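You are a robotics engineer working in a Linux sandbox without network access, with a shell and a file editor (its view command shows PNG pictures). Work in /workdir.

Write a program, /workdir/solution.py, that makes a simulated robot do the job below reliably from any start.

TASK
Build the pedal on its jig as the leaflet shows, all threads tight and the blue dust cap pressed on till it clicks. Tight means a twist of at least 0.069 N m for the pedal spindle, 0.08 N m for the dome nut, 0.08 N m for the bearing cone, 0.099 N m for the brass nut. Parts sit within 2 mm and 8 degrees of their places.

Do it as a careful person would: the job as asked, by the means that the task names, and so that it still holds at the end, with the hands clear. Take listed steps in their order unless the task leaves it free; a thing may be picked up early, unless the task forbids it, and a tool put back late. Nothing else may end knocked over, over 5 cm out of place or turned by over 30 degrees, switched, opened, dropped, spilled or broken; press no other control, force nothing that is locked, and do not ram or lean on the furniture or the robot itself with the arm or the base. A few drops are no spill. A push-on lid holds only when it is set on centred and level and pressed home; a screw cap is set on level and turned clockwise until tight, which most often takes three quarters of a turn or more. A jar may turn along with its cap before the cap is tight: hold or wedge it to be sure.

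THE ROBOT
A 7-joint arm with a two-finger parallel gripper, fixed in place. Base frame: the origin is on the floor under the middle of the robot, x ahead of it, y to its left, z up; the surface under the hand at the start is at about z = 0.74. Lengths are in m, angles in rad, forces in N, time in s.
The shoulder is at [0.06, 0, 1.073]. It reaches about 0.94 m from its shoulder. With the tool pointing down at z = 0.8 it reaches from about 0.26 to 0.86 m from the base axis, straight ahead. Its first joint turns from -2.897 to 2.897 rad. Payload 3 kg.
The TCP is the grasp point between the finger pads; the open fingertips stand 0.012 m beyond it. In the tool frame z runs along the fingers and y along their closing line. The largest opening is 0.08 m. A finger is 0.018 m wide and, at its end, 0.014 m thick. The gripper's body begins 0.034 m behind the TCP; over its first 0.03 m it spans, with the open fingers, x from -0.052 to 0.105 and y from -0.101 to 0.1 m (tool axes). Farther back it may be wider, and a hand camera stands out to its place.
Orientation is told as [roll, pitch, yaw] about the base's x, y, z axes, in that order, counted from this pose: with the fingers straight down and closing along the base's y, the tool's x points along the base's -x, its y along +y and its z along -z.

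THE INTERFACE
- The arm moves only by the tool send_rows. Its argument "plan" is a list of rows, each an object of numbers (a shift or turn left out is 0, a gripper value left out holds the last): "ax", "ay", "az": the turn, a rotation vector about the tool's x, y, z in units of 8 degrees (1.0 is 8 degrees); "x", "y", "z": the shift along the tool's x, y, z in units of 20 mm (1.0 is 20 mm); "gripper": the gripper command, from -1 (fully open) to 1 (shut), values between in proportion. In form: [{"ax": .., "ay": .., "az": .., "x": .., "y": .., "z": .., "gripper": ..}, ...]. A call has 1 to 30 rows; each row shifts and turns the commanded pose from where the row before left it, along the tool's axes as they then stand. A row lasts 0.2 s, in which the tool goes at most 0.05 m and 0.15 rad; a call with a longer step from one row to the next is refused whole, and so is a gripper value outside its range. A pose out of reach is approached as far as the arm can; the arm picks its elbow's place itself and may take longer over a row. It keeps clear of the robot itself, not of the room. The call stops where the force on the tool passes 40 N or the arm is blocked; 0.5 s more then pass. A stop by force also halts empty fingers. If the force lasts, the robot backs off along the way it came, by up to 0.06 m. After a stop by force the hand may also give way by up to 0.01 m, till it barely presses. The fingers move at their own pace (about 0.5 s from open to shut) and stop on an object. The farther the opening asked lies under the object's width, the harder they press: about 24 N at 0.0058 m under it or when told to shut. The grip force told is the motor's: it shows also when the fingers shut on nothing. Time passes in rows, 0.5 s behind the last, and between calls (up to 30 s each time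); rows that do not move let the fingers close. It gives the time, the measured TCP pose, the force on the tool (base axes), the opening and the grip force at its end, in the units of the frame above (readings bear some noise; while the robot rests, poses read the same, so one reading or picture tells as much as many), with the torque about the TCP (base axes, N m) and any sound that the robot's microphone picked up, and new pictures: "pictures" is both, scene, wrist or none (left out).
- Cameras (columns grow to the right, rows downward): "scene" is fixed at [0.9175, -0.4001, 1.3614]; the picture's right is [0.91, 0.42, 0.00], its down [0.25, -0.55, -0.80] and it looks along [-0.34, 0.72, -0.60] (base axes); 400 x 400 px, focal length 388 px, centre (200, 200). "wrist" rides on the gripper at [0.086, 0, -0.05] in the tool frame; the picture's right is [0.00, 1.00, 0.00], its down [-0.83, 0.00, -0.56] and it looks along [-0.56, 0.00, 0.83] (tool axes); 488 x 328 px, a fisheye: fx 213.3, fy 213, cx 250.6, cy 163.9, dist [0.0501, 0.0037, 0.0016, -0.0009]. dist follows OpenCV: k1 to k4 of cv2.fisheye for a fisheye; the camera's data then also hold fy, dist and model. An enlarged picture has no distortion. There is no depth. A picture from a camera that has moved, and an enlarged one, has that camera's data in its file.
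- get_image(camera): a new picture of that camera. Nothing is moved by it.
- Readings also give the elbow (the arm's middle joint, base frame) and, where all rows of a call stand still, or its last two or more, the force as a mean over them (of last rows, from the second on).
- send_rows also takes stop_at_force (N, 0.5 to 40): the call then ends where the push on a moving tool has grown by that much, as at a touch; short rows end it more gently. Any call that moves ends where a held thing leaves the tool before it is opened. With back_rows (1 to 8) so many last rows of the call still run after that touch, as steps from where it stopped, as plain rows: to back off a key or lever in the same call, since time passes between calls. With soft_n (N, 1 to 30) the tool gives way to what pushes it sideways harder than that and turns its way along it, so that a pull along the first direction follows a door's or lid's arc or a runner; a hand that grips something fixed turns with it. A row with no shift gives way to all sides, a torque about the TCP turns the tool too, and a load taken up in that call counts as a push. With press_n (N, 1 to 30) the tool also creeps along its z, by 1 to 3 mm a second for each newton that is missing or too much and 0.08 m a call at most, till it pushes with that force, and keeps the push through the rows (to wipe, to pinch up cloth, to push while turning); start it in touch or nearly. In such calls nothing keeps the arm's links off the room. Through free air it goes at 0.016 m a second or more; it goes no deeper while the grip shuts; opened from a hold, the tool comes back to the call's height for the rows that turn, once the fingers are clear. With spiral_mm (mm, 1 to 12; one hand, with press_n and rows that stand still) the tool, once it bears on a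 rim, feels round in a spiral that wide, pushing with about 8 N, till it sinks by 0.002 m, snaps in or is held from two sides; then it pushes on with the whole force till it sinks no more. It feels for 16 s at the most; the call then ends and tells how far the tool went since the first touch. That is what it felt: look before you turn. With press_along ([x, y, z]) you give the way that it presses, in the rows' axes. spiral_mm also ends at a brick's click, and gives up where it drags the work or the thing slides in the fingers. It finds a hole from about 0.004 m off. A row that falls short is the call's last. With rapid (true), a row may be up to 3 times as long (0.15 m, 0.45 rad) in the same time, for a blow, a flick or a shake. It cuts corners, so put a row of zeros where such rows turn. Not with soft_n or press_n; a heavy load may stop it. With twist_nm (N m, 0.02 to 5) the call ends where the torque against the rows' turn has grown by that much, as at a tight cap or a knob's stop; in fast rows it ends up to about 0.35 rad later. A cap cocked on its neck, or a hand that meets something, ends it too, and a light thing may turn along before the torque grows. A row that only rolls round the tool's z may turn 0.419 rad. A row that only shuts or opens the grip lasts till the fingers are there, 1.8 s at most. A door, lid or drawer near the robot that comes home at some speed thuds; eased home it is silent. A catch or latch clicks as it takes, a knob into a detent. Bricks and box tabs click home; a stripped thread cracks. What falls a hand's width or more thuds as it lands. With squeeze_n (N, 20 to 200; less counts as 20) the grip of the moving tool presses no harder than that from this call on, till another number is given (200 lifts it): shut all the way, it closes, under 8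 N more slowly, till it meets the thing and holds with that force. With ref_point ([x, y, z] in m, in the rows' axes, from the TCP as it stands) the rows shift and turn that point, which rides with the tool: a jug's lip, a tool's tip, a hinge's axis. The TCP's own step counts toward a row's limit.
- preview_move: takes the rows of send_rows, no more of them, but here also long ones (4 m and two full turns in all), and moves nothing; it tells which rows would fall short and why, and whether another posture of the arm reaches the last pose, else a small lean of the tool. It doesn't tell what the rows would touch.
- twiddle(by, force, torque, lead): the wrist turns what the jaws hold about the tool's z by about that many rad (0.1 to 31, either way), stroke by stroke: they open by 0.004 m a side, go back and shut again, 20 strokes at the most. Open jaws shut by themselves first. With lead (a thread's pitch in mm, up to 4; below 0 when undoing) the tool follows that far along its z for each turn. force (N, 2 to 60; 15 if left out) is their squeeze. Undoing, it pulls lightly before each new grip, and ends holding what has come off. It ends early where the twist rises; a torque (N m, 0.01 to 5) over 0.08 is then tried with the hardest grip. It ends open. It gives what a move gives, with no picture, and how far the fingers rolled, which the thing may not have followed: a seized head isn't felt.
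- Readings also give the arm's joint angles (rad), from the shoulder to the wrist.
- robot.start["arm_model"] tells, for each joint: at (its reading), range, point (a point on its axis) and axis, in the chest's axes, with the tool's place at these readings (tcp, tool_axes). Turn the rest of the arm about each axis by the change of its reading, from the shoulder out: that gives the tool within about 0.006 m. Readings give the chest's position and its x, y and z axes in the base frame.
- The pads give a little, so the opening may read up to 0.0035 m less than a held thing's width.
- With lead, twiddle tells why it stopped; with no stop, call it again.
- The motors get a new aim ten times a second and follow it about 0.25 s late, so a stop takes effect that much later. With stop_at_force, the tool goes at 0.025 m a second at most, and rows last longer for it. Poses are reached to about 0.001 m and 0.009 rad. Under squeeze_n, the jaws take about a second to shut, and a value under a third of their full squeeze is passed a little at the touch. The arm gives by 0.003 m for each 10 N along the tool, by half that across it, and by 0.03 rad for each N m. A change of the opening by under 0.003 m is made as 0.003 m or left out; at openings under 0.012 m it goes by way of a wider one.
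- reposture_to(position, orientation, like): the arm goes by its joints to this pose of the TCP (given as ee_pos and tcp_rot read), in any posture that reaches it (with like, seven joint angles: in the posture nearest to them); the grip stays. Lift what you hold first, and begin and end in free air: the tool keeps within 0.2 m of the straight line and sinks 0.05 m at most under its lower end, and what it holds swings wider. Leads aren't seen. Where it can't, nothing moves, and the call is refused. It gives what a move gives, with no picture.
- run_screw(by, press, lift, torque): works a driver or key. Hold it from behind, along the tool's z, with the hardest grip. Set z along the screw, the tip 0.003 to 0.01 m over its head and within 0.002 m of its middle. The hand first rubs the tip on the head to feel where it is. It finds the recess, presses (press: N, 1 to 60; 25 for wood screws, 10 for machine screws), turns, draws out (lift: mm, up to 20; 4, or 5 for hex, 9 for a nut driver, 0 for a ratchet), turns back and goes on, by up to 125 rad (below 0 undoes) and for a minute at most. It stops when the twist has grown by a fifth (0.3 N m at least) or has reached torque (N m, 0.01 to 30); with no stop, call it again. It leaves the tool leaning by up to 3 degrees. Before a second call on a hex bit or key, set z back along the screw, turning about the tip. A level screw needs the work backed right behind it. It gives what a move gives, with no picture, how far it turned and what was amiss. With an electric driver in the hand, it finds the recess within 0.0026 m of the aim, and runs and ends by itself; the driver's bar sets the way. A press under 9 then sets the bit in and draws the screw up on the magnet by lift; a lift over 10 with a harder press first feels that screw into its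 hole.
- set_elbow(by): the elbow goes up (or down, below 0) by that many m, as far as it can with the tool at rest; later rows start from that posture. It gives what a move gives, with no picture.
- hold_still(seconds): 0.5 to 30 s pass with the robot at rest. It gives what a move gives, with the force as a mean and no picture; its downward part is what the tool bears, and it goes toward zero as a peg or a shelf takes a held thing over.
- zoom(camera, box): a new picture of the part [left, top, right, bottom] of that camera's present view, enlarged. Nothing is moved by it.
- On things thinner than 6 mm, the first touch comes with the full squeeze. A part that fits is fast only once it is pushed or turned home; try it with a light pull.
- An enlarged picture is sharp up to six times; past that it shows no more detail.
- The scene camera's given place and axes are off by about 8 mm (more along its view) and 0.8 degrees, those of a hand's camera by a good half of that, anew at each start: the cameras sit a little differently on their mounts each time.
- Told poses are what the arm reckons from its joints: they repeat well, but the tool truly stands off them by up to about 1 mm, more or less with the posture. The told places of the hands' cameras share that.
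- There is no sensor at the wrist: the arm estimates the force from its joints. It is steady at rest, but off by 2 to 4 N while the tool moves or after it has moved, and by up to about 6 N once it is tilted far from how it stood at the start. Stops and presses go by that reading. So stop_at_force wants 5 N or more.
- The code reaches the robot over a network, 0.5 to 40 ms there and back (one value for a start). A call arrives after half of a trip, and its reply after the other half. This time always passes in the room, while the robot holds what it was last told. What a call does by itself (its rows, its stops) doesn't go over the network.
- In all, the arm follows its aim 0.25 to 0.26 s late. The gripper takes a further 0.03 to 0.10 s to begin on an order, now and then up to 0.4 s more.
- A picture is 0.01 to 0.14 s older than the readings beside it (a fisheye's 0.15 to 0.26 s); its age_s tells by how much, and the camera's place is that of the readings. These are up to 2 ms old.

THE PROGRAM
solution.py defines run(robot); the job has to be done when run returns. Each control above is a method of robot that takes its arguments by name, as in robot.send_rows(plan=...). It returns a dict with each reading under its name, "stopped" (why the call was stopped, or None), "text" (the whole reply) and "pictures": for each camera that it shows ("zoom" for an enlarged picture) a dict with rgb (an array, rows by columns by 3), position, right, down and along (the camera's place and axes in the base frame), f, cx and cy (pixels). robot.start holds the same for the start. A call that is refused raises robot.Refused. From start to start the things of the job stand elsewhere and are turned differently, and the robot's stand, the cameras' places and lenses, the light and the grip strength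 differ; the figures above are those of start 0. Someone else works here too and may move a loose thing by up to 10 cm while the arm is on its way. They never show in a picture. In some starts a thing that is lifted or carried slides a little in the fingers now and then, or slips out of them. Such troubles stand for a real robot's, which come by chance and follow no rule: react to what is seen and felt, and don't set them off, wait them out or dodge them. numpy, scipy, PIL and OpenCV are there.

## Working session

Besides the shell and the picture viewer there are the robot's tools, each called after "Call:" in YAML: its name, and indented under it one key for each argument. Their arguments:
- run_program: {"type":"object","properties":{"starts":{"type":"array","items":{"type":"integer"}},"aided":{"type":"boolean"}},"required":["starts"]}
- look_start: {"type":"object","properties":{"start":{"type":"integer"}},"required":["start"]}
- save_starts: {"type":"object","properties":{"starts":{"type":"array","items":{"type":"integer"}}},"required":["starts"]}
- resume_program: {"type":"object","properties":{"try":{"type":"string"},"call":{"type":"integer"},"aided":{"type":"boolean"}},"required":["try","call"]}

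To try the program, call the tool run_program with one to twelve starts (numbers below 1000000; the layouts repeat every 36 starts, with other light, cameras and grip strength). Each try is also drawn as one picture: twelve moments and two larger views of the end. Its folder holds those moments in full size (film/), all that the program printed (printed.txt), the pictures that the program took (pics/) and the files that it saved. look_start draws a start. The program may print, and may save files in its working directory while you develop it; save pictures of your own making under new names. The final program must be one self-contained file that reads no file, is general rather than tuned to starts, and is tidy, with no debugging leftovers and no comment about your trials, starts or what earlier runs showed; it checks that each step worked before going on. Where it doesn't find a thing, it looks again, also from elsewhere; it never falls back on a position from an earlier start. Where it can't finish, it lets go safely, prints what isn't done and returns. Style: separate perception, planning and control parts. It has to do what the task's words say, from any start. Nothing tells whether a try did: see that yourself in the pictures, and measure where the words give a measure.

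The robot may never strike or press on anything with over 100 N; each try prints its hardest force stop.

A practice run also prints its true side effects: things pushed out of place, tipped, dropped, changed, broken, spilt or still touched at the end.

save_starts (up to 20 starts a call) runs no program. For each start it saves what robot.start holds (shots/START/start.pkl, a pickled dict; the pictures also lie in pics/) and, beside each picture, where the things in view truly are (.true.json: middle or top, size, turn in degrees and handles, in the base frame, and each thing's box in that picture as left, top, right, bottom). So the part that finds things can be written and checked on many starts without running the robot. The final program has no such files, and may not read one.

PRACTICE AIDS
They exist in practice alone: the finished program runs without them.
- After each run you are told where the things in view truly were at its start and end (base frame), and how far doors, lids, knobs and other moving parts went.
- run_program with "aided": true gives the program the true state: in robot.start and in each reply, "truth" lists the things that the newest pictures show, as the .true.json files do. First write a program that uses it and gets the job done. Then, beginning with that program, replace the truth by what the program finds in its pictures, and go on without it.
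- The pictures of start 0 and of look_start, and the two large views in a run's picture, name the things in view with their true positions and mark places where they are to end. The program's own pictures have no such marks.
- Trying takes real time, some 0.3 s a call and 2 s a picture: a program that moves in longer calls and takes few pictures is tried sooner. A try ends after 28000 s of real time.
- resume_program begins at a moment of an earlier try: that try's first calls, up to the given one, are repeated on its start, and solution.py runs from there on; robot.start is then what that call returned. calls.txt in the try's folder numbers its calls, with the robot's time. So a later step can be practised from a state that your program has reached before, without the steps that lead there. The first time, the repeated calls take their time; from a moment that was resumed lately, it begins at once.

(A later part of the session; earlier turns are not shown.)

```bash
cd /workdir; cat src/30_view.py src/32_fit.py
```

```text
# ----------------------------------------------------------------------------------------------
# Perception
# ----------------------------------------------------------------------------------------------

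class View:
    """A picture with its camera. Pixel (0, 0) is the top left corner of the first pixel."""

    def __init__(self, picture):
        self.rgb = np.ascontiguousarray(picture['rgb'])
        self.size = np.array(self.rgb.shape[1::-1])
        axes = np.array([picture['right'], picture['down'], picture['along']], float).T
        self.told = Pose(picture['position'], Rotation.from_matrix(axes).as_matrix())
        self.pose = self.told
        self.swivel = Pose()    # from the real camera to this picture's
        self.f = np.array([picture['f'], picture.get('fy', picture['f'])], float)
        self.c = np.array([picture['cx'], picture['cy']], float)
        self.dist = np.array(picture['dist'], float) if picture.get('model') == 'fisheye' else None
        self.hand = []          # the hand's shapes and their poses in the camera's frame

    def _bent(self, angle):
        return angle * (1 + sum(k * angle ** (2 * i + 2) for i, k in enumerate(self.dist)))

    def project(self, points, pose=None):
        pose = pose or self.pose
        q = (points - pose.p) @ pose.R
        if self.dist is None:
            return q[..., :2] / np.maximum(q[..., 2:], 1e-4) * self.f + self.c
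        r = np.maximum(np.linalg.norm(q[..., :2], axis=-1, keepdims=True), 1e-9)
        return q[..., :2] / r * self._bent(np.arctan2(r, q[..., 2:])) * self.f + self.c

    def rays(self, pixels):
        q = (np.asarray(pixels, float) - self.c) / self.f
        r = np.maximum(np.linalg.norm(q, axis=-1, keepdims=True), 1e-9)
        angles = np.linspace(0, 1.5, 300)
        angle = np.arctan(r) if self.dist is None else np.interp(r, self._bent(angles), angles)
        return np.concatenate([q / r * np.sin(angle), np.cos(angle)], -1) @ self.pose.R.T

    def on_level(self, pixels, z):
        rays = self.rays(pixels)
        return self.pose.p + rays * (z - self.pose.p[2]) / np.minimum(rays[..., 2:], -1e-3)

    def inside(self, pixels, margin=2):
        return ((pixels > margin) & (pixels < self.size - margin)).all(-1)

    def scale(self, point):
        """Pixels per metre at a point."""
        way = point - self.pose.p
        return self.f[0] / (np.linalg.norm(way) if self.dist is not None else max(way @ self.pose.R[:, 2], 0.02))

    def tone(self):
        """Brightness and two colour differences on a logarithmic scale."""
        r, g, b = cv2.split(cv2.log(cv2.GaussianBlur(self.rgb.astype(np.float32), (0, 0), 0.7) + 14))
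        return cv2.merge([(r + g + b) / 3, r - b, 1.2 * (g - (r + b) / 2)])

    def colours(self):
        """The colour class of each pixel, judged against the bench's wood."""
        r, g, b = cv2.split(cv2.log(cv2.GaussianBlur(self.rgb.astype(np.float32), (0, 0), 1.0) + 6))
        light, red, blue = (r + g + b) / 3, r - g, b - g
        probes = np.stack([light[::5, ::5], red[::5, ::5], blue[::5, ::5]], -1).reshape(-1, 3)
        wood = probes[(probes[:, 1] > 0.08) & (probes[:, 2] < -0.15) & (probes[:, 2] > -0.6)]
        if len(wood) > 0.05 * len(probes):
            wood = np.median(wood[wood[:, 0] <= np.percentile(wood[:, 0], 60)], 0)
        else:
            wood = np.median(probes[:, 0]), 0.25, -0.3
        light, red, blue = light - wood[0], red - wood[1], blue - wood[2]
        classes = np.full(light.shape, WOOD, np.uint8)
        grey = blue - red > 0.27
        for colour, where in ((BOARD, (light > 0.1) & (red < -0.03)), (METAL, grey),
                              (BLACK, (light < -0.95) | grey & (light < -0.45)), (TEAL, red < -0.35),
                              (BLUE, blue > 0.48), (BRASS, blue < -0.17), (AMBER, (blue < -0.25) & (red > 0.13)),
                              (RED, red + blue > 0.3), (UNSEEN, self.rgb.max(2) == 0)):
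            classes[where] = colour
        return classes

    def busy(self):
        """Where the picture has sharper edges than wood has."""
        slope = sum(cv2.Sobel(self.tone, cv2.CV_32F, *order) ** 2 for order in ((1, 0), (0, 1))).sum(2)
        seen = cv2.erode(np.uint8(self.colours != UNSEEN), np.ones((15, 15), np.uint8)) > 0
        return seen & (slope > (8 * 0.045) ** 2)

    def crop(self, points, margin, pixel=0.0):
        """The part around the points, with pixels no finer than `pixel`; None if they are out of view."""
        points = np.atleast_2d(points)
        scale, pixels = self.scale(points.mean(0)), self.project(points)
        low = np.maximum(pixels.min(0) - margin * scale, 0).astype(int)
        high = np.minimum(pixels.max(0) + margin * scale, self.size).astype(int)
        size = ((high - low) / max(1, pixel * scale)).astype(int)
        if (size < 12).any():
            return None
        window, part = np.s_[low[1]:high[1], low[0]:high[0]], copy.copy(self)
        part.__dict__.pop('tone', None)
        part.rgb = cv2.resize(self.rgb[window], tuple(size), interpolation=cv2.INTER_AREA)
        part.colours = cv2.resize(self.colours[window], tuple(size), interpolation=cv2.INTER_NEAREST_EXACT)
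        part.size, part.f, part.c = size, self.f * size / (high - low), (self.c - low) * size / (high - low)
        return part

    def colour_at(self, points):
        pixels = self.project(points)
        column, row = np.moveaxis(np.clip(pixels, 0, self.size - 1).astype(int), -1, 0)
        ahead = (points - self.pose.p) @ self.pose.R[:, 2] > 0
        return np.where(self.inside(pixels) & ahead, self.colours[row, column], UNSEEN)

    def covered(self, solids, grow):
        """The pixels that the convex solids (arrays of corners) cover, widened by `grow` pixels."""
        mask = np.zeros(self.rgb.shape[:2], np.uint8)
        for corners in solids:
            pixels = np.clip(self.project(corners), -1e4, 1e4).astype(np.int32)
            cv2.fillConvexPoly(mask, cv2.convexHull(pixels), 1)
        return cv2.dilate(mask, np.ones((2 * grow + 1,) * 2, np.uint8)) > 0

    def hidden(self, points, others=()):
        """Which of the points the hand or the other (shape, pose) pairs hide."""
        return hidden_from(self.pose.p, points, [(s, self.pose @ p) for s, p in self.hand] + list(others))


def hidden_from(eye, points, bodies):
    """Which of the points the (shape, pose) pairs hide from an eye."""
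    hidden, rays = np.zeros(len(points), bool), unit(points - eye)
    for shape, pose in bodies:
        to_centre = pose(shape.centre) - eye
        near = ~hidden & (to_centre @ to_centre - (rays @ to_centre) ** 2 < (shape.radius + MM) ** 2)
        if near.any():
            back = pose.inv()
            hidden[near] = shape.hides(back(points[near]), back(eye))
    return hidden


def sample(image, pixels):
    pixels = (pixels - 0.5).astype(np.float32)
    return cv2.remap(image, pixels[..., 0], pixels[..., 1], cv2.INTER_LINEAR, borderMode=cv2.BORDER_REPLICATE)


def visible_contour(view, shape, pose, others=(), most=500):
    """Points and tangents (shape's frame) of the shape's edges that show in the view."""
    eye = pose.inv()(view.pose.p)
    points, tangents = shape.contour(eye)
    keep = np.flatnonzero(view.inside(view.project(pose(points))))
    keep = keep[::1 + len(keep) // (2 * most)]
    keep = keep[~shape.hides(points[keep], eye)]
    keep = keep[~view.hidden(pose(points[keep]), others)]
    return points[keep], tangents[keep]


def image_normals(view, points, tangents):
    pixels = view.project(points)
    run = unit(view.project(points + 1e-4 * tangents) - pixels)
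    return pixels, np.stack([-run[:, 1], run[:, 0]], 1)


def find_edges(view, pixels, normals, reach):
    """Offset along each normal to the best edge within `reach` pixels, and that edge's strength."""
    step = max(0.5, reach / 14)
    offsets = np.arange(-round(reach / step) - 3, round(reach / step) + 4) * step
    lines = pixels[:, None] + offsets[None, :, None] * normals[:, None]
    run = np.stack([normals[:, 1], -normals[:, 0]], 1)[:, None]
    profile = sum(sample(view.tone, lines + k * run) for k in (-1.5, 0, 1.5)) / 3
    k = 2 if step < 0.8 else 1
    slope = np.linalg.norm(profile[:, 2 * k:] - profile[:, :-2 * k], axis=2)
    offsets = offsets[k:-k]
    mid, left, right = slope[:, 1:-1], slope[:, :-2], slope[:, 2:]
    merit = (mid >= left) * (mid > right) * np.sqrt(mid) * np.exp(-0.7 * (offsets[1:-1] / reach) ** 2)
    best = (np.arange(len(pixels)), merit.argmax(1))
    curve = np.minimum(left[best] - 2 * mid[best] + right[best], -1e-6)
    fine = np.clip(0.5 * (left[best] - right[best]) / curve, -0.5, 0.5)
    return offsets[1:-1][best[1]] + fine * step, mid[best] * (merit[best] > 0)


def edge_weight(strength):
    return np.clip((strength - 0.025) / 0.1, 0, 1)


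def robust(residuals, reach):
    return 1 / (1 + (residuals / (0.35 * reach)) ** 2) ** 2


def measure_edges(view, shape, pose, reach, others=(), raw=False):
    """Compares the shape's edges with the picture's.

    Gives for each edge point its place, the direction in which a shift would show, how far
    along that the picture's edge lies (metres) and how much that edge can be trusted.
    """
    if raw:
        points, tangents = shape.edges[:, :3], shape.edges[:, 3:]
        keep = view.inside(view.project(pose(points)))
        points, tangents = points[keep], tangents[keep]
    else:
        points, tangents = visible_contour(view, shape, pose, others)
    if len(points) < 4:
        return None
    points = pose(points)
    pixels, normals = image_normals(view, points, tangents @ pose.R.T)
    gradient = np.stack([((view.project(points + 1e-5 * e) - pixels) * normals).sum(1) for e in (X, Y, Z)], 1)
    scale = np.linalg.norm(gradient, axis=1) / 1e-5
    offset, strength = find_edges(view, pixels, normals, max(1.5, reach * np.median(scale)))
    return points, unit(gradient), offset / scale, edge_weight(strength), 1 / np.median(scale)


def fit_pose(shape, pose, views, spread, others=(), reaches=(3, 2, 1.3, 0.8, 0.5, 0.35), prior=None,
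             axes=None, pivot=None, slack=0.15 * MM):
    """Moves a pose until the shape's edges lie on those of the pictures.

    `spread` holds the prior's deviations (three in mm, three in degrees) along `axes`, and
    `pivot` is the point of the shape that they refer to. Each view may be off by `slack`.
    """
    prior = prior or pose
    axes = np.eye(3) if axes is None else axes
    pivot = shape.centre if pivot is None else pivot
    frame = np.kron(np.eye(2), axes)
    stiffness = frame @ np.diag(1 / (np.array(spread) * np.repeat([MM, DEG], 3)) ** 2) @ frame.T
    for reach in np.array(reaches) * MM:
        centre = pose(pivot)
        found = [m for m in (measure_edges(view, shape, pose, reach, others) for view in views) if m]
        drift = np.r_[centre - prior(pivot), rotvec(pose.R @ prior.R.T)]
        jacobians = [np.hstack([m[1], np.cross(m[0] - centre, m[1])]) for m in found]
        step, shifts = np.zeros(6), np.zeros((len(found), 3))
        for rounds in range(6):
            H, g, blocks = stiffness.copy(), -stiffness @ drift, []
            for (_, _, offset, trust, pixel), J, shift in zip(found, jacobians, shifts):
                width = max(reach, 1.5 * pixel) * (2 if rounds == 0 else 1)
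                noise = max(0.5 * pixel, 0.06 * MM, 0.12 * reach)
                w = trust * robust(offset - J @ step - J[:, :3] @ shift, width) * min(1, 60 / len(J)) / noise ** 2
                Hv, gv = J.T @ (J * w[:, None]), J.T @ (w * offset)
                inverse = np.linalg.inv(Hv[:3, :3] + np.eye(3) / slack ** 2)
                H += Hv - Hv[:, :3] @ inverse @ Hv[:3]
                g += gv - Hv[:, :3] @ inverse @ gv[:3]
                blocks.append((inverse, Hv, gv))
            step = np.linalg.solve(H, g)
            shifts = np.array([inverse @ (gv[:3] - Hv[:3] @ step) for inverse, Hv, gv in blocks]).reshape(-1, 3)
        pose = pose.turned(step[3:], centre).shifted(step[:3])
    return pose


def edge_support(shape, pose, views, others=()):
    """The share of the shape's visible edges that the pictures confirm, and how many were tried.

    Edges of each direction have a say, so that one long straight edge proves little.
    """
    good, total = np.zeros((2, len(views), 4))
    for i, view in enumerate(views):
        found = measure_edges(view, shape, pose, 0.8 * MM, others)
        if found:
            _, ways, offset, trust, pixel = found
            across = ways @ view.pose.R[:, :2] @ [1, 1j]
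            bins = np.round((np.angle(across) - np.angle(np.sum(across ** 2)) / 2) * 4 / math.pi).astype(int) % 4
            hits = np.minimum(1, 2.5 * trust) * np.exp(-0.5 * (offset / max(0.3 * MM, 0.7 * pixel)) ** 2)
            good[i], total[i] = np.bincount(bins, hits, 4), np.bincount(bins, minlength=4)
    return np.sum(good / np.sqrt(np.maximum(total, 1))) / max(np.sqrt(total).sum(), 1), total.sum()


class Calibration:
    """How the wrist camera truly sits on the hand, and the offsets of the joints' readings."""

    PRIOR = np.r_[4 * MM, 4 * MM, 6 * MM, [0.6 * DEG] * 3, [0.001] * 5]

    def __init__(self, kinematics):
        self.kinematics = kinematics
        self.values = np.zeros(11)

    @property
    def camera(self):
        return Pose(self.values[:3], rot(self.values[3:6]))

    def arm(self, joints):
        """The transform from the told frame to the true one in this posture."""
        points, axes = self.kinematics.axes(joints)
        turns = axes[1:6] * self.values[6:, None]
        return Pose(np.cross(points[1:6], turns).sum(0), rot(turns.sum(0)))

    def apply(self, view):
        view.pose = self.arm(view.joints) @ view.told @ self.camera @ view.swivel
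        back = (CAMERA_MOUNT @ self.camera @ view.swivel).inv()
        view.tool = view.pose @ back
        view.hand = [(PALM, back)] + [(FINGERS[s], back @ Pose(s * view.opening / 2 * Y)) for s in FINGERS]

    def solve(self, jig, jig_views, finger_views):
        """Fits the calibration and the jig's pose to views of the jig and of the fingers."""
        rows = []
        for view in jig_views:
            matcher = Matcher(JIG, [view], jig(JIG.shape.centre), 0.02, 2 * MM)
            shift = matcher.best(jig, 1.5 * MM * lattice(13, 13, 0))[1].p - jig.p
            found = measure_edges(view, JIG.shape, jig, MM)
            if found:
                points, ways, _, trust, pixel = found
                rows.append(self._rows(view, (points, ways, ways @ shift, np.ones_like(trust), pixel), jig, 20 * MM))
        level = jig.p[2]
        jig = self._adjust(jig, rows, 20 * MM, level)
        for i, reach in enumerate(np.array([3, 2, 1.3, 0.8, 1.5, 1, 0.7, 0.5, 0.35, 0.3]) * MM):
            rows = []
            for view in jig_views + finger_views * (i > 3):
                self.apply(view)
                of_jig = any(view is v for v in jig_views)
                targets = [(JIG.shape, jig)] if of_jig else [(s, view.pose @ p) for s, p in view.hand[1:]]
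                for shape, pose in targets:
                    found = measure_edges(view, shape, pose, reach, raw=not of_jig)
                    if found:
                        rows.append(self._rows(view, found, jig if of_jig else None, reach))
            jig = self._adjust(jig, rows, reach, level)
        for view in jig_views + finger_views:
            self.apply(view)
        return jig

    def _adjust(self, jig, rows, reach, level):
        stiffness = np.diag(1 / np.r_[self.PRIOR, 20 * MM, 20 * MM, MM, 0.1] ** 2)
        step, shifts = np.zeros(15), np.zeros((len(rows), 3))
        for rounds in range(6):
            H, g, blocks = stiffness.copy(), -stiffness @ np.r_[self.values, 0, 0, jig.p[2] - level, 0], []
            for (J, S, offset, weight, slack), shift in zip(rows, shifts):
                w = weight * robust(offset - J @ step - S @ shift, reach * (2 if rounds == 0 else 1))
                cross = S.T @ (J * w[:, None])
                inverse = np.linalg.inv(S.T @ (S * w[:, None]) + np.eye(3) / slack ** 2)
                own = S.T @ (w * offset)
                H += J.T @ (J * w[:, None]) - cross.T @ inverse @ cross
                g += J.T @ (w * offset) - cross.T @ inverse @ own
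                blocks.append((inverse, cross, own))
            step = np.linalg.solve(H, g)
            shifts = np.array([inverse @ (own - cross @ step) for inverse, cross, own in blocks])
        self.values += step[:11]
        return jig.turned(step[14] * Z).shifted(step[11:14])

    def _rows(self, view, found, jig, reach):
        points, ways, offset, trust, pixel = found
        J = np.zeros((len(points), 15))
        J[:, :3] = -ways @ view.pose.R
        J[:, 3:6] = -np.cross(points - view.pose.p, ways) @ view.pose.R
        if jig is not None:
            for k, (point, axis) in enumerate(list(zip(*self.kinematics.axes(view.joints)))[1:6]):
                J[:, 6 + k] = -np.cross(points - point, ways) @ axis
            J[:, 11:14] = ways
            J[:, 14] = np.cross(points - jig.p, ways)[:, 2]
        weight = trust * min(1, 60 / len(points)) / max(0.5 * pixel, 0.06 * MM, 0.12 * reach) ** 2
        return J, ways, offset, weight, (0.05 if jig is None else 0.15) * MM


class Eye:
    """Takes calibrated pictures."""

    def __init__(self, robot, arm):
        self.robot, self.arm = robot, arm
        self.calibration = arm.calibration
        picture = (robot.start.get('pictures') or {}).get('wrist')
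        self.lens = View(picture or robot.get_image(camera='wrist')['pictures']['wrist'])

    def _wrap(self, picture):
        view = View(picture)
        view.joints, view.opening = self.arm.joints, self.arm.opening
        self.calibration.apply(view)
        return view

    def camera_at(self, tool):
        return tool @ CAMERA_MOUNT @ self.calibration.camera

    def wide(self):
        self.arm.settle()
        return self._wrap(self.robot.get_image(camera='wrist')['pictures']['wrist'])

    def window(self, points, tool):
        """The square of the wide picture that holds the points, or None if they lie outside it."""
        pixels = self.lens.project(np.atleast_2d(points), self.camera_at(tool))
        low, high = np.maximum(pixels.min(0), 0), np.minimum(pixels.max(0), self.lens.size)
        if (high < low).any():
            return None
        half = np.clip((high - low).max() / 2, 28, 125)
        centre = np.clip((low + high) / 2, half, self.lens.size - half)
        return [float(x) for x in (*(centre - half), *(centre + half))]

    def close(self, points, margin=6 * MM):
        """An enlarged picture of the points and their surroundings, or None if they are out of view."""
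        self.arm.settle()
        around = margin * np.vstack([np.eye(3), -np.eye(3)])
        window = self.window((np.atleast_2d(points)[:, None] + around).reshape(-1, 3), self.arm.pose)
        if window is None:
            return None
        view = self._wrap(self.robot.zoom(camera='wrist', box=window)['pictures']['zoom'])
        self.arm.sighted(view.tool)
        return view

    def panorama(self, frame, span, pixel=0.5 * MM):
        """Joins enlarged pictures into one that looks straight down on a rectangle of the bench."""
        wide = self.wide()
        eye, R = wide.pose.p, frame.R * [1, -1, -1]
        size = np.round(np.array(span) / pixel).astype(int)
        centre = size / 2 - ((frame.p - eye) @ R)[:2] / pixel
        total = np.zeros((size[1], size[0], 4), np.float32)
        view = View(dict(rgb=total[..., :3], position=eye, right=R[:, 0], down=R[:, 1], along=R[:, 2],
                         f=(eye[2] - frame.p[2]) / pixel, cx=centre[0], cy=centre[1]))
        cuts = [steps(length, 0.28) * n for length, n in zip(span, size)]
        for xs, ys in itertools.product(*[zip(cut, cut[1:]) for cut in cuts]):
            corners = np.array(list(itertools.product(xs, ys)))
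            tile = self.close(view.on_level(corners, frame.p[2]), 12 * MM)
            if tile is None:
                continue
            probes = np.stack(np.meshgrid(*[np.linspace(10, n - 10, 30) for n in tile.size]), -1)
            seen = wide.project(tile.pose.p + tile.rays(probes))
            gains = sample(wide.rgb, seen).sum(2) / (sample(tile.rgb, probes).sum(2) + 1.0)
            fade = [np.clip(np.minimum(np.arange(n), np.arange(n)[::-1]) / 40, 0, 1) for n in tile.size[::-1]]
            layer = np.dstack([tile.rgb * np.median(gains), np.ones(tile.size[::-1])]) * np.outer(*fade)[..., None]
            source = tile.project(view.on_level(corners, frame.p[2]))
            warp = cv2.getPerspectiveTransform(np.float32(source - 0.5), np.float32(corners - 0.5))
            total += cv2.warpPerspective(layer.astype(np.float32), warp, tuple(map(int, size)))
        view.rgb = np.clip(total[..., :3] / np.maximum(total[..., 3:], 1e-6), 0, 255).astype(np.uint8)
        view.told, view.joints, view.opening = wide.told, wide.joints, wide.opening
        view.swivel = wide.pose.inv() @ view.pose
        self.calibration.apply(view)
        return view
```

```bash
cd /workdir; cat src/34_search.py src/36_bench.py
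```

```text
class Matcher:
    """Scores rough poses of one kind of thing against the edges and colours of several views."""

    WAYS = 8

    def __init__(self, kind, views, centre, span, step, others=()):
        self.kind, self.step, self.others = kind, step, others
        self.maps = []
        around = centre + (kind.shape.radius + span) * np.array(list(itertools.product((-1, 1), (-1, 1), (0,))))
        around = np.vstack([around, centre + kind.shape.radius * Z])
        for view in views:
            if view.inside(view.project(centre), -0.5 * span * view.scale(centre)):
                part = view.crop(around, 0.01, step / 3)
                if part is not None:
                    self.maps.append((part, self._cues(part, step * part.scale(centre))))

    def _cues(self, view, cell):
        """Nearness to an edge of each direction, and to the right colour."""
        dx, dy = (cv2.Sobel(view.tone, cv2.CV_32F, *order) / 8 for order in ((1, 0), (0, 1)))
        xx, xy, yy = (dx * dx).sum(2), (dx * dy).sum(2), (dy * dy).sum(2)
        slopes = [np.sqrt(np.abs(c * c * xx + 2 * c * s * xy + s * s * yy))
                  for c, s, _ in map(along, np.arange(self.WAYS) * math.pi / self.WAYS)]
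        reach = np.ones((2 * max(1, round(cell / 3)) + 1,) * 2, np.uint8)
        cues = []
        for k, slope in enumerate(slopes):
            edge = np.clip((slope - 1.5 * slopes[k - self.WAYS // 2] - 0.008) / 0.035, 0, 1).astype(np.float32)
            near = cv2.GaussianBlur(cv2.dilate(edge, reach), (0, 0), cell / 3)
            cues.append(near - 0.6 * cv2.blur(near, (int(7 * cell) | 1,) * 2))
        cues.append(cv2.GaussianBlur(np.float32(view.colours == self.kind.colour), (0, 0), cell / 2))
        return np.array(cues)

    def scores(self, pose, shifts):
        """The score of the pose under each of the shifts."""
        shape, total, weight = self.kind.shape, np.zeros(len(shifts)), 0
        centre = pose(shape.centre)
        for view, cues in self.maps:
            points, tangents = visible_contour(view, shape, pose, self.others, most=70)
            if len(points) < 8:
                continue
            pixels, normals = image_normals(view, pose(points), tangents @ pose.R.T)
            ways = np.round(np.arctan2(normals[:, 1], normals[:, 0]) / math.pi * self.WAYS).astype(int) % self.WAYS
            core = view.project(pose(shape.core[:20]))
            core = core[view.inside(core)]
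            layers = np.r_[ways, np.full(len(core), self.WAYS)]
            shares = np.r_[np.ones(len(ways)), np.full(len(core), 0.35 * len(ways) / max(len(core), 1))]
            moved = np.round(view.project(centre + shifts) - view.project(centre)).astype(np.int32)
            pixels = np.vstack([pixels, core]).astype(np.int32)
            places = (layers * view.size[1] + pixels[:, 1]) * view.size[0] + pixels[:, 0]
            total += cues.take((moved[:, 1] * view.size[0] + moved[:, 0])[:, None] + places, mode='clip') @ shares
            weight += len(ways)
        return total / (weight + 10)

    def best(self, pose, shifts):
        scores = self.scores(pose, shifts)
        return scores.max(), pose.shifted(shifts[scores.argmax()])

    def climb(self, score, pose, turn, level=False):
        """Turns and shifts a pose step by step while its score rises."""
        shifts = self.step * lattice(2, 2, 0 if level else 2) * 0.7
        axes = [Z] if level else [*pose.R.T[:2 if not self.kind.period else 3]]
        for _ in range(6):
            centre = pose(self.kind.shape.centre)
            tried = [pose] + [pose.turned(sign * turn * axis, centre) for axis in axes for sign in (1, -1)]
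            gain, better = max((self.best(p, shifts) for p in tried), key=lambda found: found[0])
            if gain < score + 0.004:
                break
            score, pose = gain, better
        return score, pose


def lattice(*counts):
    return np.array(list(itertools.product(*[range(-n, n + 1) for n in counts])), float)


def likeness(kind, pose, views, others=()):
    """How well the views bear out that the thing has this pose, from 0 (not at all) to about 1."""
    support, count = edge_support(kind.shape, pose, views, others)
    core = pose(kind.shape.core)
    colours = np.concatenate([view.colour_at(core[~view.hidden(core, others)]) for view in views] + [[]])
    share = np.sum(colours == kind.colour) / (np.sum(colours != UNSEEN) + 5)
    usual = 0.05 if kind.colour in (METAL, BOARD) else 0.35
    in_view = max([np.mean(view.colour_at(core) != UNSEEN) for view in views] + [0])
    return support * count / (count + 25) * (0.55 + 0.55 * min(1, share / usual)) * min(1, in_view / 0.6), count


def crops(views, kind, pose, margin=0.012):
    parts = [view.crop(pose(kind.shape.hull), margin) for view in views]
    return [part for part in parts if part is not None]


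def search_step(kind):
    return np.clip(kind.shape.radius / 18, 0.8 * MM, 7 * MM)


def attitudes(kind, ups=None):
    return list(kind.orientations(1.7 * search_step(kind) / kind.shape.radius, ups))


def resting_poses(kind, eye, sight, world):
    """The ways in which the thing can rest with its middle on a line of sight."""
    shape, poses = kind.shape, []
    point = eye + sight * (world.level + 0.012 - eye[2]) / sight[2]
    floors = world.floor(point + 0.6 * shape.radius * lattice(1, 1, 0))
    for R, floor in itertools.product(attitudes(kind), {round(floor, 2): floor for floor in floors}.values()):
        height = floor - ((shape.hull - shape.centre) @ R[2]).min()
        poses.append(Pose(eye + sight * (height - eye[2]) / sight[2] - R @ shape.centre, R))
    return poses


def search(kind, views, guesses, span, others=(), level=False):
    """Looks for a thing within `span` of some guessed poses. Gives the likeness and the best pose."""
    shape, step = kind.shape, search_step(kind)
    middles = np.array([guess(shape.centre) for guess in guesses])
    matcher = Matcher(kind, views, middles.mean(0), span + np.ptp(middles, axis=0).max() / 2, step,
                      [] if shape.radius > 0.03 else others)
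    shifts = step * lattice(*[math.ceil(span / step)] * 2, 0)
    found = sorted((matcher.best(guess, shifts) for guess in guesses), key=lambda item: -item[0])
    distinct = found[:1]
    for score, pose in found:
        if score > 0.75 * found[0][0] and not any(alike(kind, pose, other, 0.35) for _, other in distinct):
            distinct.append((score, pose))
            if len(distinct) == (2 if level else 5):
                break
    results = []
    for score, pose in distinct:
        _, pose = matcher.climb(score, pose, 1.7 * step / shape.radius, level)
        parts = crops(views, kind, pose)
        spread = (4, 4, 0.3, 0.05, 0.05, 5) if level else (4, 4, 4, 6, 6, 8)
        pose = fit_pose(shape, pose, parts, spread, others, np.array([1.2, 0.9, 0.6, 0.4]) * step / MM + 0.3)
        score, count = likeness(kind, pose, parts, others)
        results.append(((score - 0.25) * count ** 0.5 * (1 + 0.05 * pose.R[2, 2]), score, pose))
    return max(results, key=lambda item: item[0])[1:]


def alike(kind, a, b, angle):
    """Whether two poses show the thing in about the same place and attitude."""
    if np.linalg.norm(a(kind.shape.centre) - b(kind.shape.centre)) > angle * kind.shape.radius + 2 * MM:
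        return False
    if not kind.period:
        cosine = a.R[:, 2] @ b.R[:, 2]
        return (abs(cosine) if kind.reversible else cosine) > math.cos(angle)
    return min((a @ twin).gap(b)[1] for twin in kind.twins) < angle



class Chart:
    """The colours that some views show on the bench's plane."""

    CELL = 4 * MM

    def __init__(self, views, centre, half):
        line = np.arange(-half, half, self.CELL)
        self.points = centre + np.stack([*np.meshgrid(line, line), np.zeros((len(line),) * 2)], -1)
        self.seen = np.array([view.colour_at(self.points) for view in views])

    def share(self, *colours):
        """For each cell, the share of its views that show one of the colours."""
        return np.float32(np.isin(self.seen, colours).sum(0) / np.maximum((self.seen != UNSEEN).sum(0), 1))

    def place(self, stencil, yaws, allowed=True):
        """The level pose in which a stencil fits best, and the fit (0 to 1).

        The stencil is a list of colours, each with the polygons (mm) that are to show them.
        """
        half = 2 + int(max(np.hypot(*q) for _, polygons in stencil for p in polygons for q in p) * MM / self.CELL)
        shares, found = [self.share(*colours) for colours, _ in stencil], []
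        for yaw in yaws:
            fit = np.float32(allowed)
            for share, (_, polygons) in zip(shares, stencil):
                kernel = np.zeros((2 * half + 1,) * 2, np.float32)
                outlines = [np.array(p) @ rot(yaw * Z)[:2, :2].T * MM / self.CELL + half for p in polygons]
                cv2.fillPoly(kernel, [np.int32(16 * outline) for outline in outlines], 1, shift=4)
                fit = fit * cv2.filter2D(share, -1, kernel / kernel.sum(), borderType=cv2.BORDER_CONSTANT)
            found.append((fit.max(), upright(self.points[np.unravel_index(fit.argmax(), fit.shape)], yaw)))
        return max(found, key=lambda item: item[0])

    def table(self):
        """The corners of the table's top, as far as it was seen."""
        wood = cv2.morphologyEx(np.uint8(self.share(WOOD, BOARD) > 0), cv2.MORPH_OPEN, np.ones((5, 5), np.uint8))
        _, labels, stats, _ = cv2.connectedComponentsWithStats(wood)
        points = self.points[labels == 1 + stats[1:, cv2.CC_STAT_AREA].argmax()]
        return points[ConvexHull(points[:, :2]).vertices]


def spot_jig(view, level):
    """Roughly where the view shows the jig's teal base with wood around it; None if it does not."""
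    chart = Chart([view], np.array([0, 0, level + 0.012]), 1.0)
    stencil = [((TEAL,), [ngon(12, 45)]), ((WOOD, BOARD), [ngon(12, 75), ngon(12, 125)])]
    fit, pose = chart.place(stencil, [0], np.linalg.norm(chart.points[..., :2], axis=-1) < 0.95)
    return fit, pose.p - 0.012 * Z


def find_leaflet(chart, views):
    """The pose at which the leaflet's white lower edge meets the wood, or None."""
    stencil = [((WOOD, BOARD), [rect(-210, 210, -22, -6)]), ((METAL,), [rect(-200, 200, 4, 14)]),
               ((WOOD,), [rect(-240, -220, 0, 12)]), ((WOOD,), [rect(220, 240, 0, 12)])]
    fit, pose = chart.place(stencil, np.arange(0, 360, 4) * DEG)
    if fit < 0.4:
        return None
    return fit_pose(LEAFLET.shape, pose, views, (10, 10, 0.2, 0.05, 0.05, 3), reaches=(10, 8, 6, 4, 3), pivot=np.zeros(3))


def find_boards(world, views):
    """Places both boards; gives whether they showed clearly."""
    chart = Chart(views, world.jig.pose([0, 0, 0.01]), 0.5)
    stencil = [((BOARD,), [box(168, 228)]), ((WOOD, METAL, BLACK, TEAL), [box(184, 244), box(208, 268)])]
    allowed, outlines = np.ones(chart.points.shape[:2], bool), []
    for _ in world.boards:
        fit, pose = chart.place(stencil, np.arange(0, 180, 3) * DEG, allowed)
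        if fit < 0.4:
            return False
        allowed &= np.linalg.norm(chart.points - pose.p, axis=-1) > 0.17
        pose = fit_pose(BLANK, pose.shifted(-0.01 * Z), views, (8, 8, 0.2, 0.05, 0.05, 4), reaches=(7, 5, 3, 2, 1.2))
        outlines.append([pose, pose.turned(math.pi * Z)])

    def merit(board, pose):
        if board.pose is not None:
            return -np.dot(board.pose.gap(pose), (10, 1))
        return sum(np.mean(view.colour_at(pose(part.home[1] + part.shape.core)) == part.kind.colour)
                   for part in world.parts if part.home[0] is board for view in views)

    choices = [poses for order in (outlines, outlines[::-1]) for poses in itertools.product(*order)]
    for board, pose in zip(world.boards, max(choices, key=lambda poses: sum(map(merit, world.boards, poses)))):
        board.pose = pose
    return True


def blobs(world, view, mask, least):
    """The mask's patches on the table that no known thing explains: outlines (pixels) and areas (m^2)."""
    scale = view.scale(np.array([*view.pose.p[:2], world.level]))
    solids = [(view.pose @ pose)(shape.hull) for shape, pose in view.hand[1:]]
    for thing in world.known():
        pieces = list(map(thing.pose, thing.shape.corners))
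        if thing.deck:
            base = pieces.pop(0)
            pieces += [base[[i, (i + 1) % 4, i + 4, (i + 1) % 4 + 4]] for i in range(4)]
        solids += pieces
    on_table = cv2.erode(np.uint8(view.covered([world.table], 0)), np.ones((5, 5), np.uint8))
    mask = on_table * (mask & ~view.covered(solids, round(3 * MM * scale)))
    mask[view.covered([world.leaflet.pose(LEAFLET.shape.hull)], round(9 * MM * scale))] = 0
    for operation, size in ((cv2.MORPH_CLOSE, 3 * MM), (cv2.MORPH_OPEN, 2.5 * MM)):
        mask = cv2.morphologyEx(mask, operation, np.ones((int(size * scale) | 1,) * 2, np.uint8))
    outlines = cv2.findContours(mask, cv2.RETR_EXTERNAL, cv2.CHAIN_APPROX_NONE)[0]
    found = [(outline[:, 0] + 0.5, cv2.contourArea(outline) / scale ** 2) for outline in outlines]
    return [(outline, area) for outline, area in found if area > least]


def find_clutter(world, views):
    """Takes large unexplained patches for things that are in the hand's way."""
    world.clutter = []
    for view in views:
        for outline, _ in blobs(world, view, np.isin(view.colours, (BRASS, AMBER, RED)), 0.0025):
            corners = view.on_level(outline, world.level + 0.02)[:, :2] / MM
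            corners = cv2.approxPolyDP(cv2.convexHull(np.float32(corners)), 4, True)[:, 0]
            if len(corners) > 2:
                shape = Shape(20).prism(corners.tolist(), 0, 50).done()
                world.clutter.append(Thing('clutter', Kind(shape, WOOD), Pose(world.level * Z)))


def seek(part, world, views):
    """The likeness and pose of the best match for a part among the patches that nothing explains."""
    kind, radius = part.kind, part.shape.radius
    seeds = []
    for view in views:
        for penalty, mask in ((0, view.colours == kind.colour), (0.7, view.busy)):
            for outline, _ in blobs(world, view, mask, min(0.15 * radius ** 2, 60 * MM ** 2)):
                sight = view.rays((outline.min(0) + outline.max(0)) / 2)
                size = np.linalg.norm(np.ptp(view.on_level(outline, world.level + 0.01), axis=0)) / 2
                seeds.append((penalty + abs(math.log(size / radius)), view, sight, abs(size - radius)))
    best, tried = (0, None), []
    for _, view, sight, excess in sorted(seeds, key=lambda seed: seed[0]):
        point = view.pose.p + sight * (world.level + 0.008 - view.pose.p[2]) / sight[2]
        if len(tried) < 10 and best[0] < SURE and all(np.linalg.norm(point - p) > 0.6 * radius for p in tried):
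            tried.append(point)
            span = np.clip(excess + 0.2 * radius, 5 * MM, max(radius, 12 * MM))
            found = search(kind, views, resting_poses(kind, view.pose.p, sight, world), span, world.bodies())
            if found[0] > best[0] and world.bears(part, found[1]):
                best = found
            if DBG: print('      seed',np.round(point*1e3),round(span*1e3),round(found[0],2),round(found[1].tilt/DEG),world.bears(part, found[1]))
    return best


def find_parts(world, views, parts):
    """Looks for each part where it was, or on its peg, and then for the others all over the table."""
    for part in parts:
        board, place = part.home
        guesses = [part.pose] if part.pose else [board.pose @ Pose(place, R) for R in attitudes(part.kind, [Z])]
        part.pose = None
        score, pose = search(part.kind, views, guesses, 3 * MM, world.bodies([board]))
        if score > LIKELY and not world.taken(part, pose):
            part.pose, part.score = pose, score
    find_clutter(world, views)
    for part in sorted(parts, key=lambda part: -part.shape.radius):
        if part.pose is None:
            score, pose = seek(part, world, views)
            part.score = score
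            if score > LIKELY and not world.taken(part, pose):
                part.pose = pose


LIKELY, SURE = 0.3, 0.42
DBG=0
```

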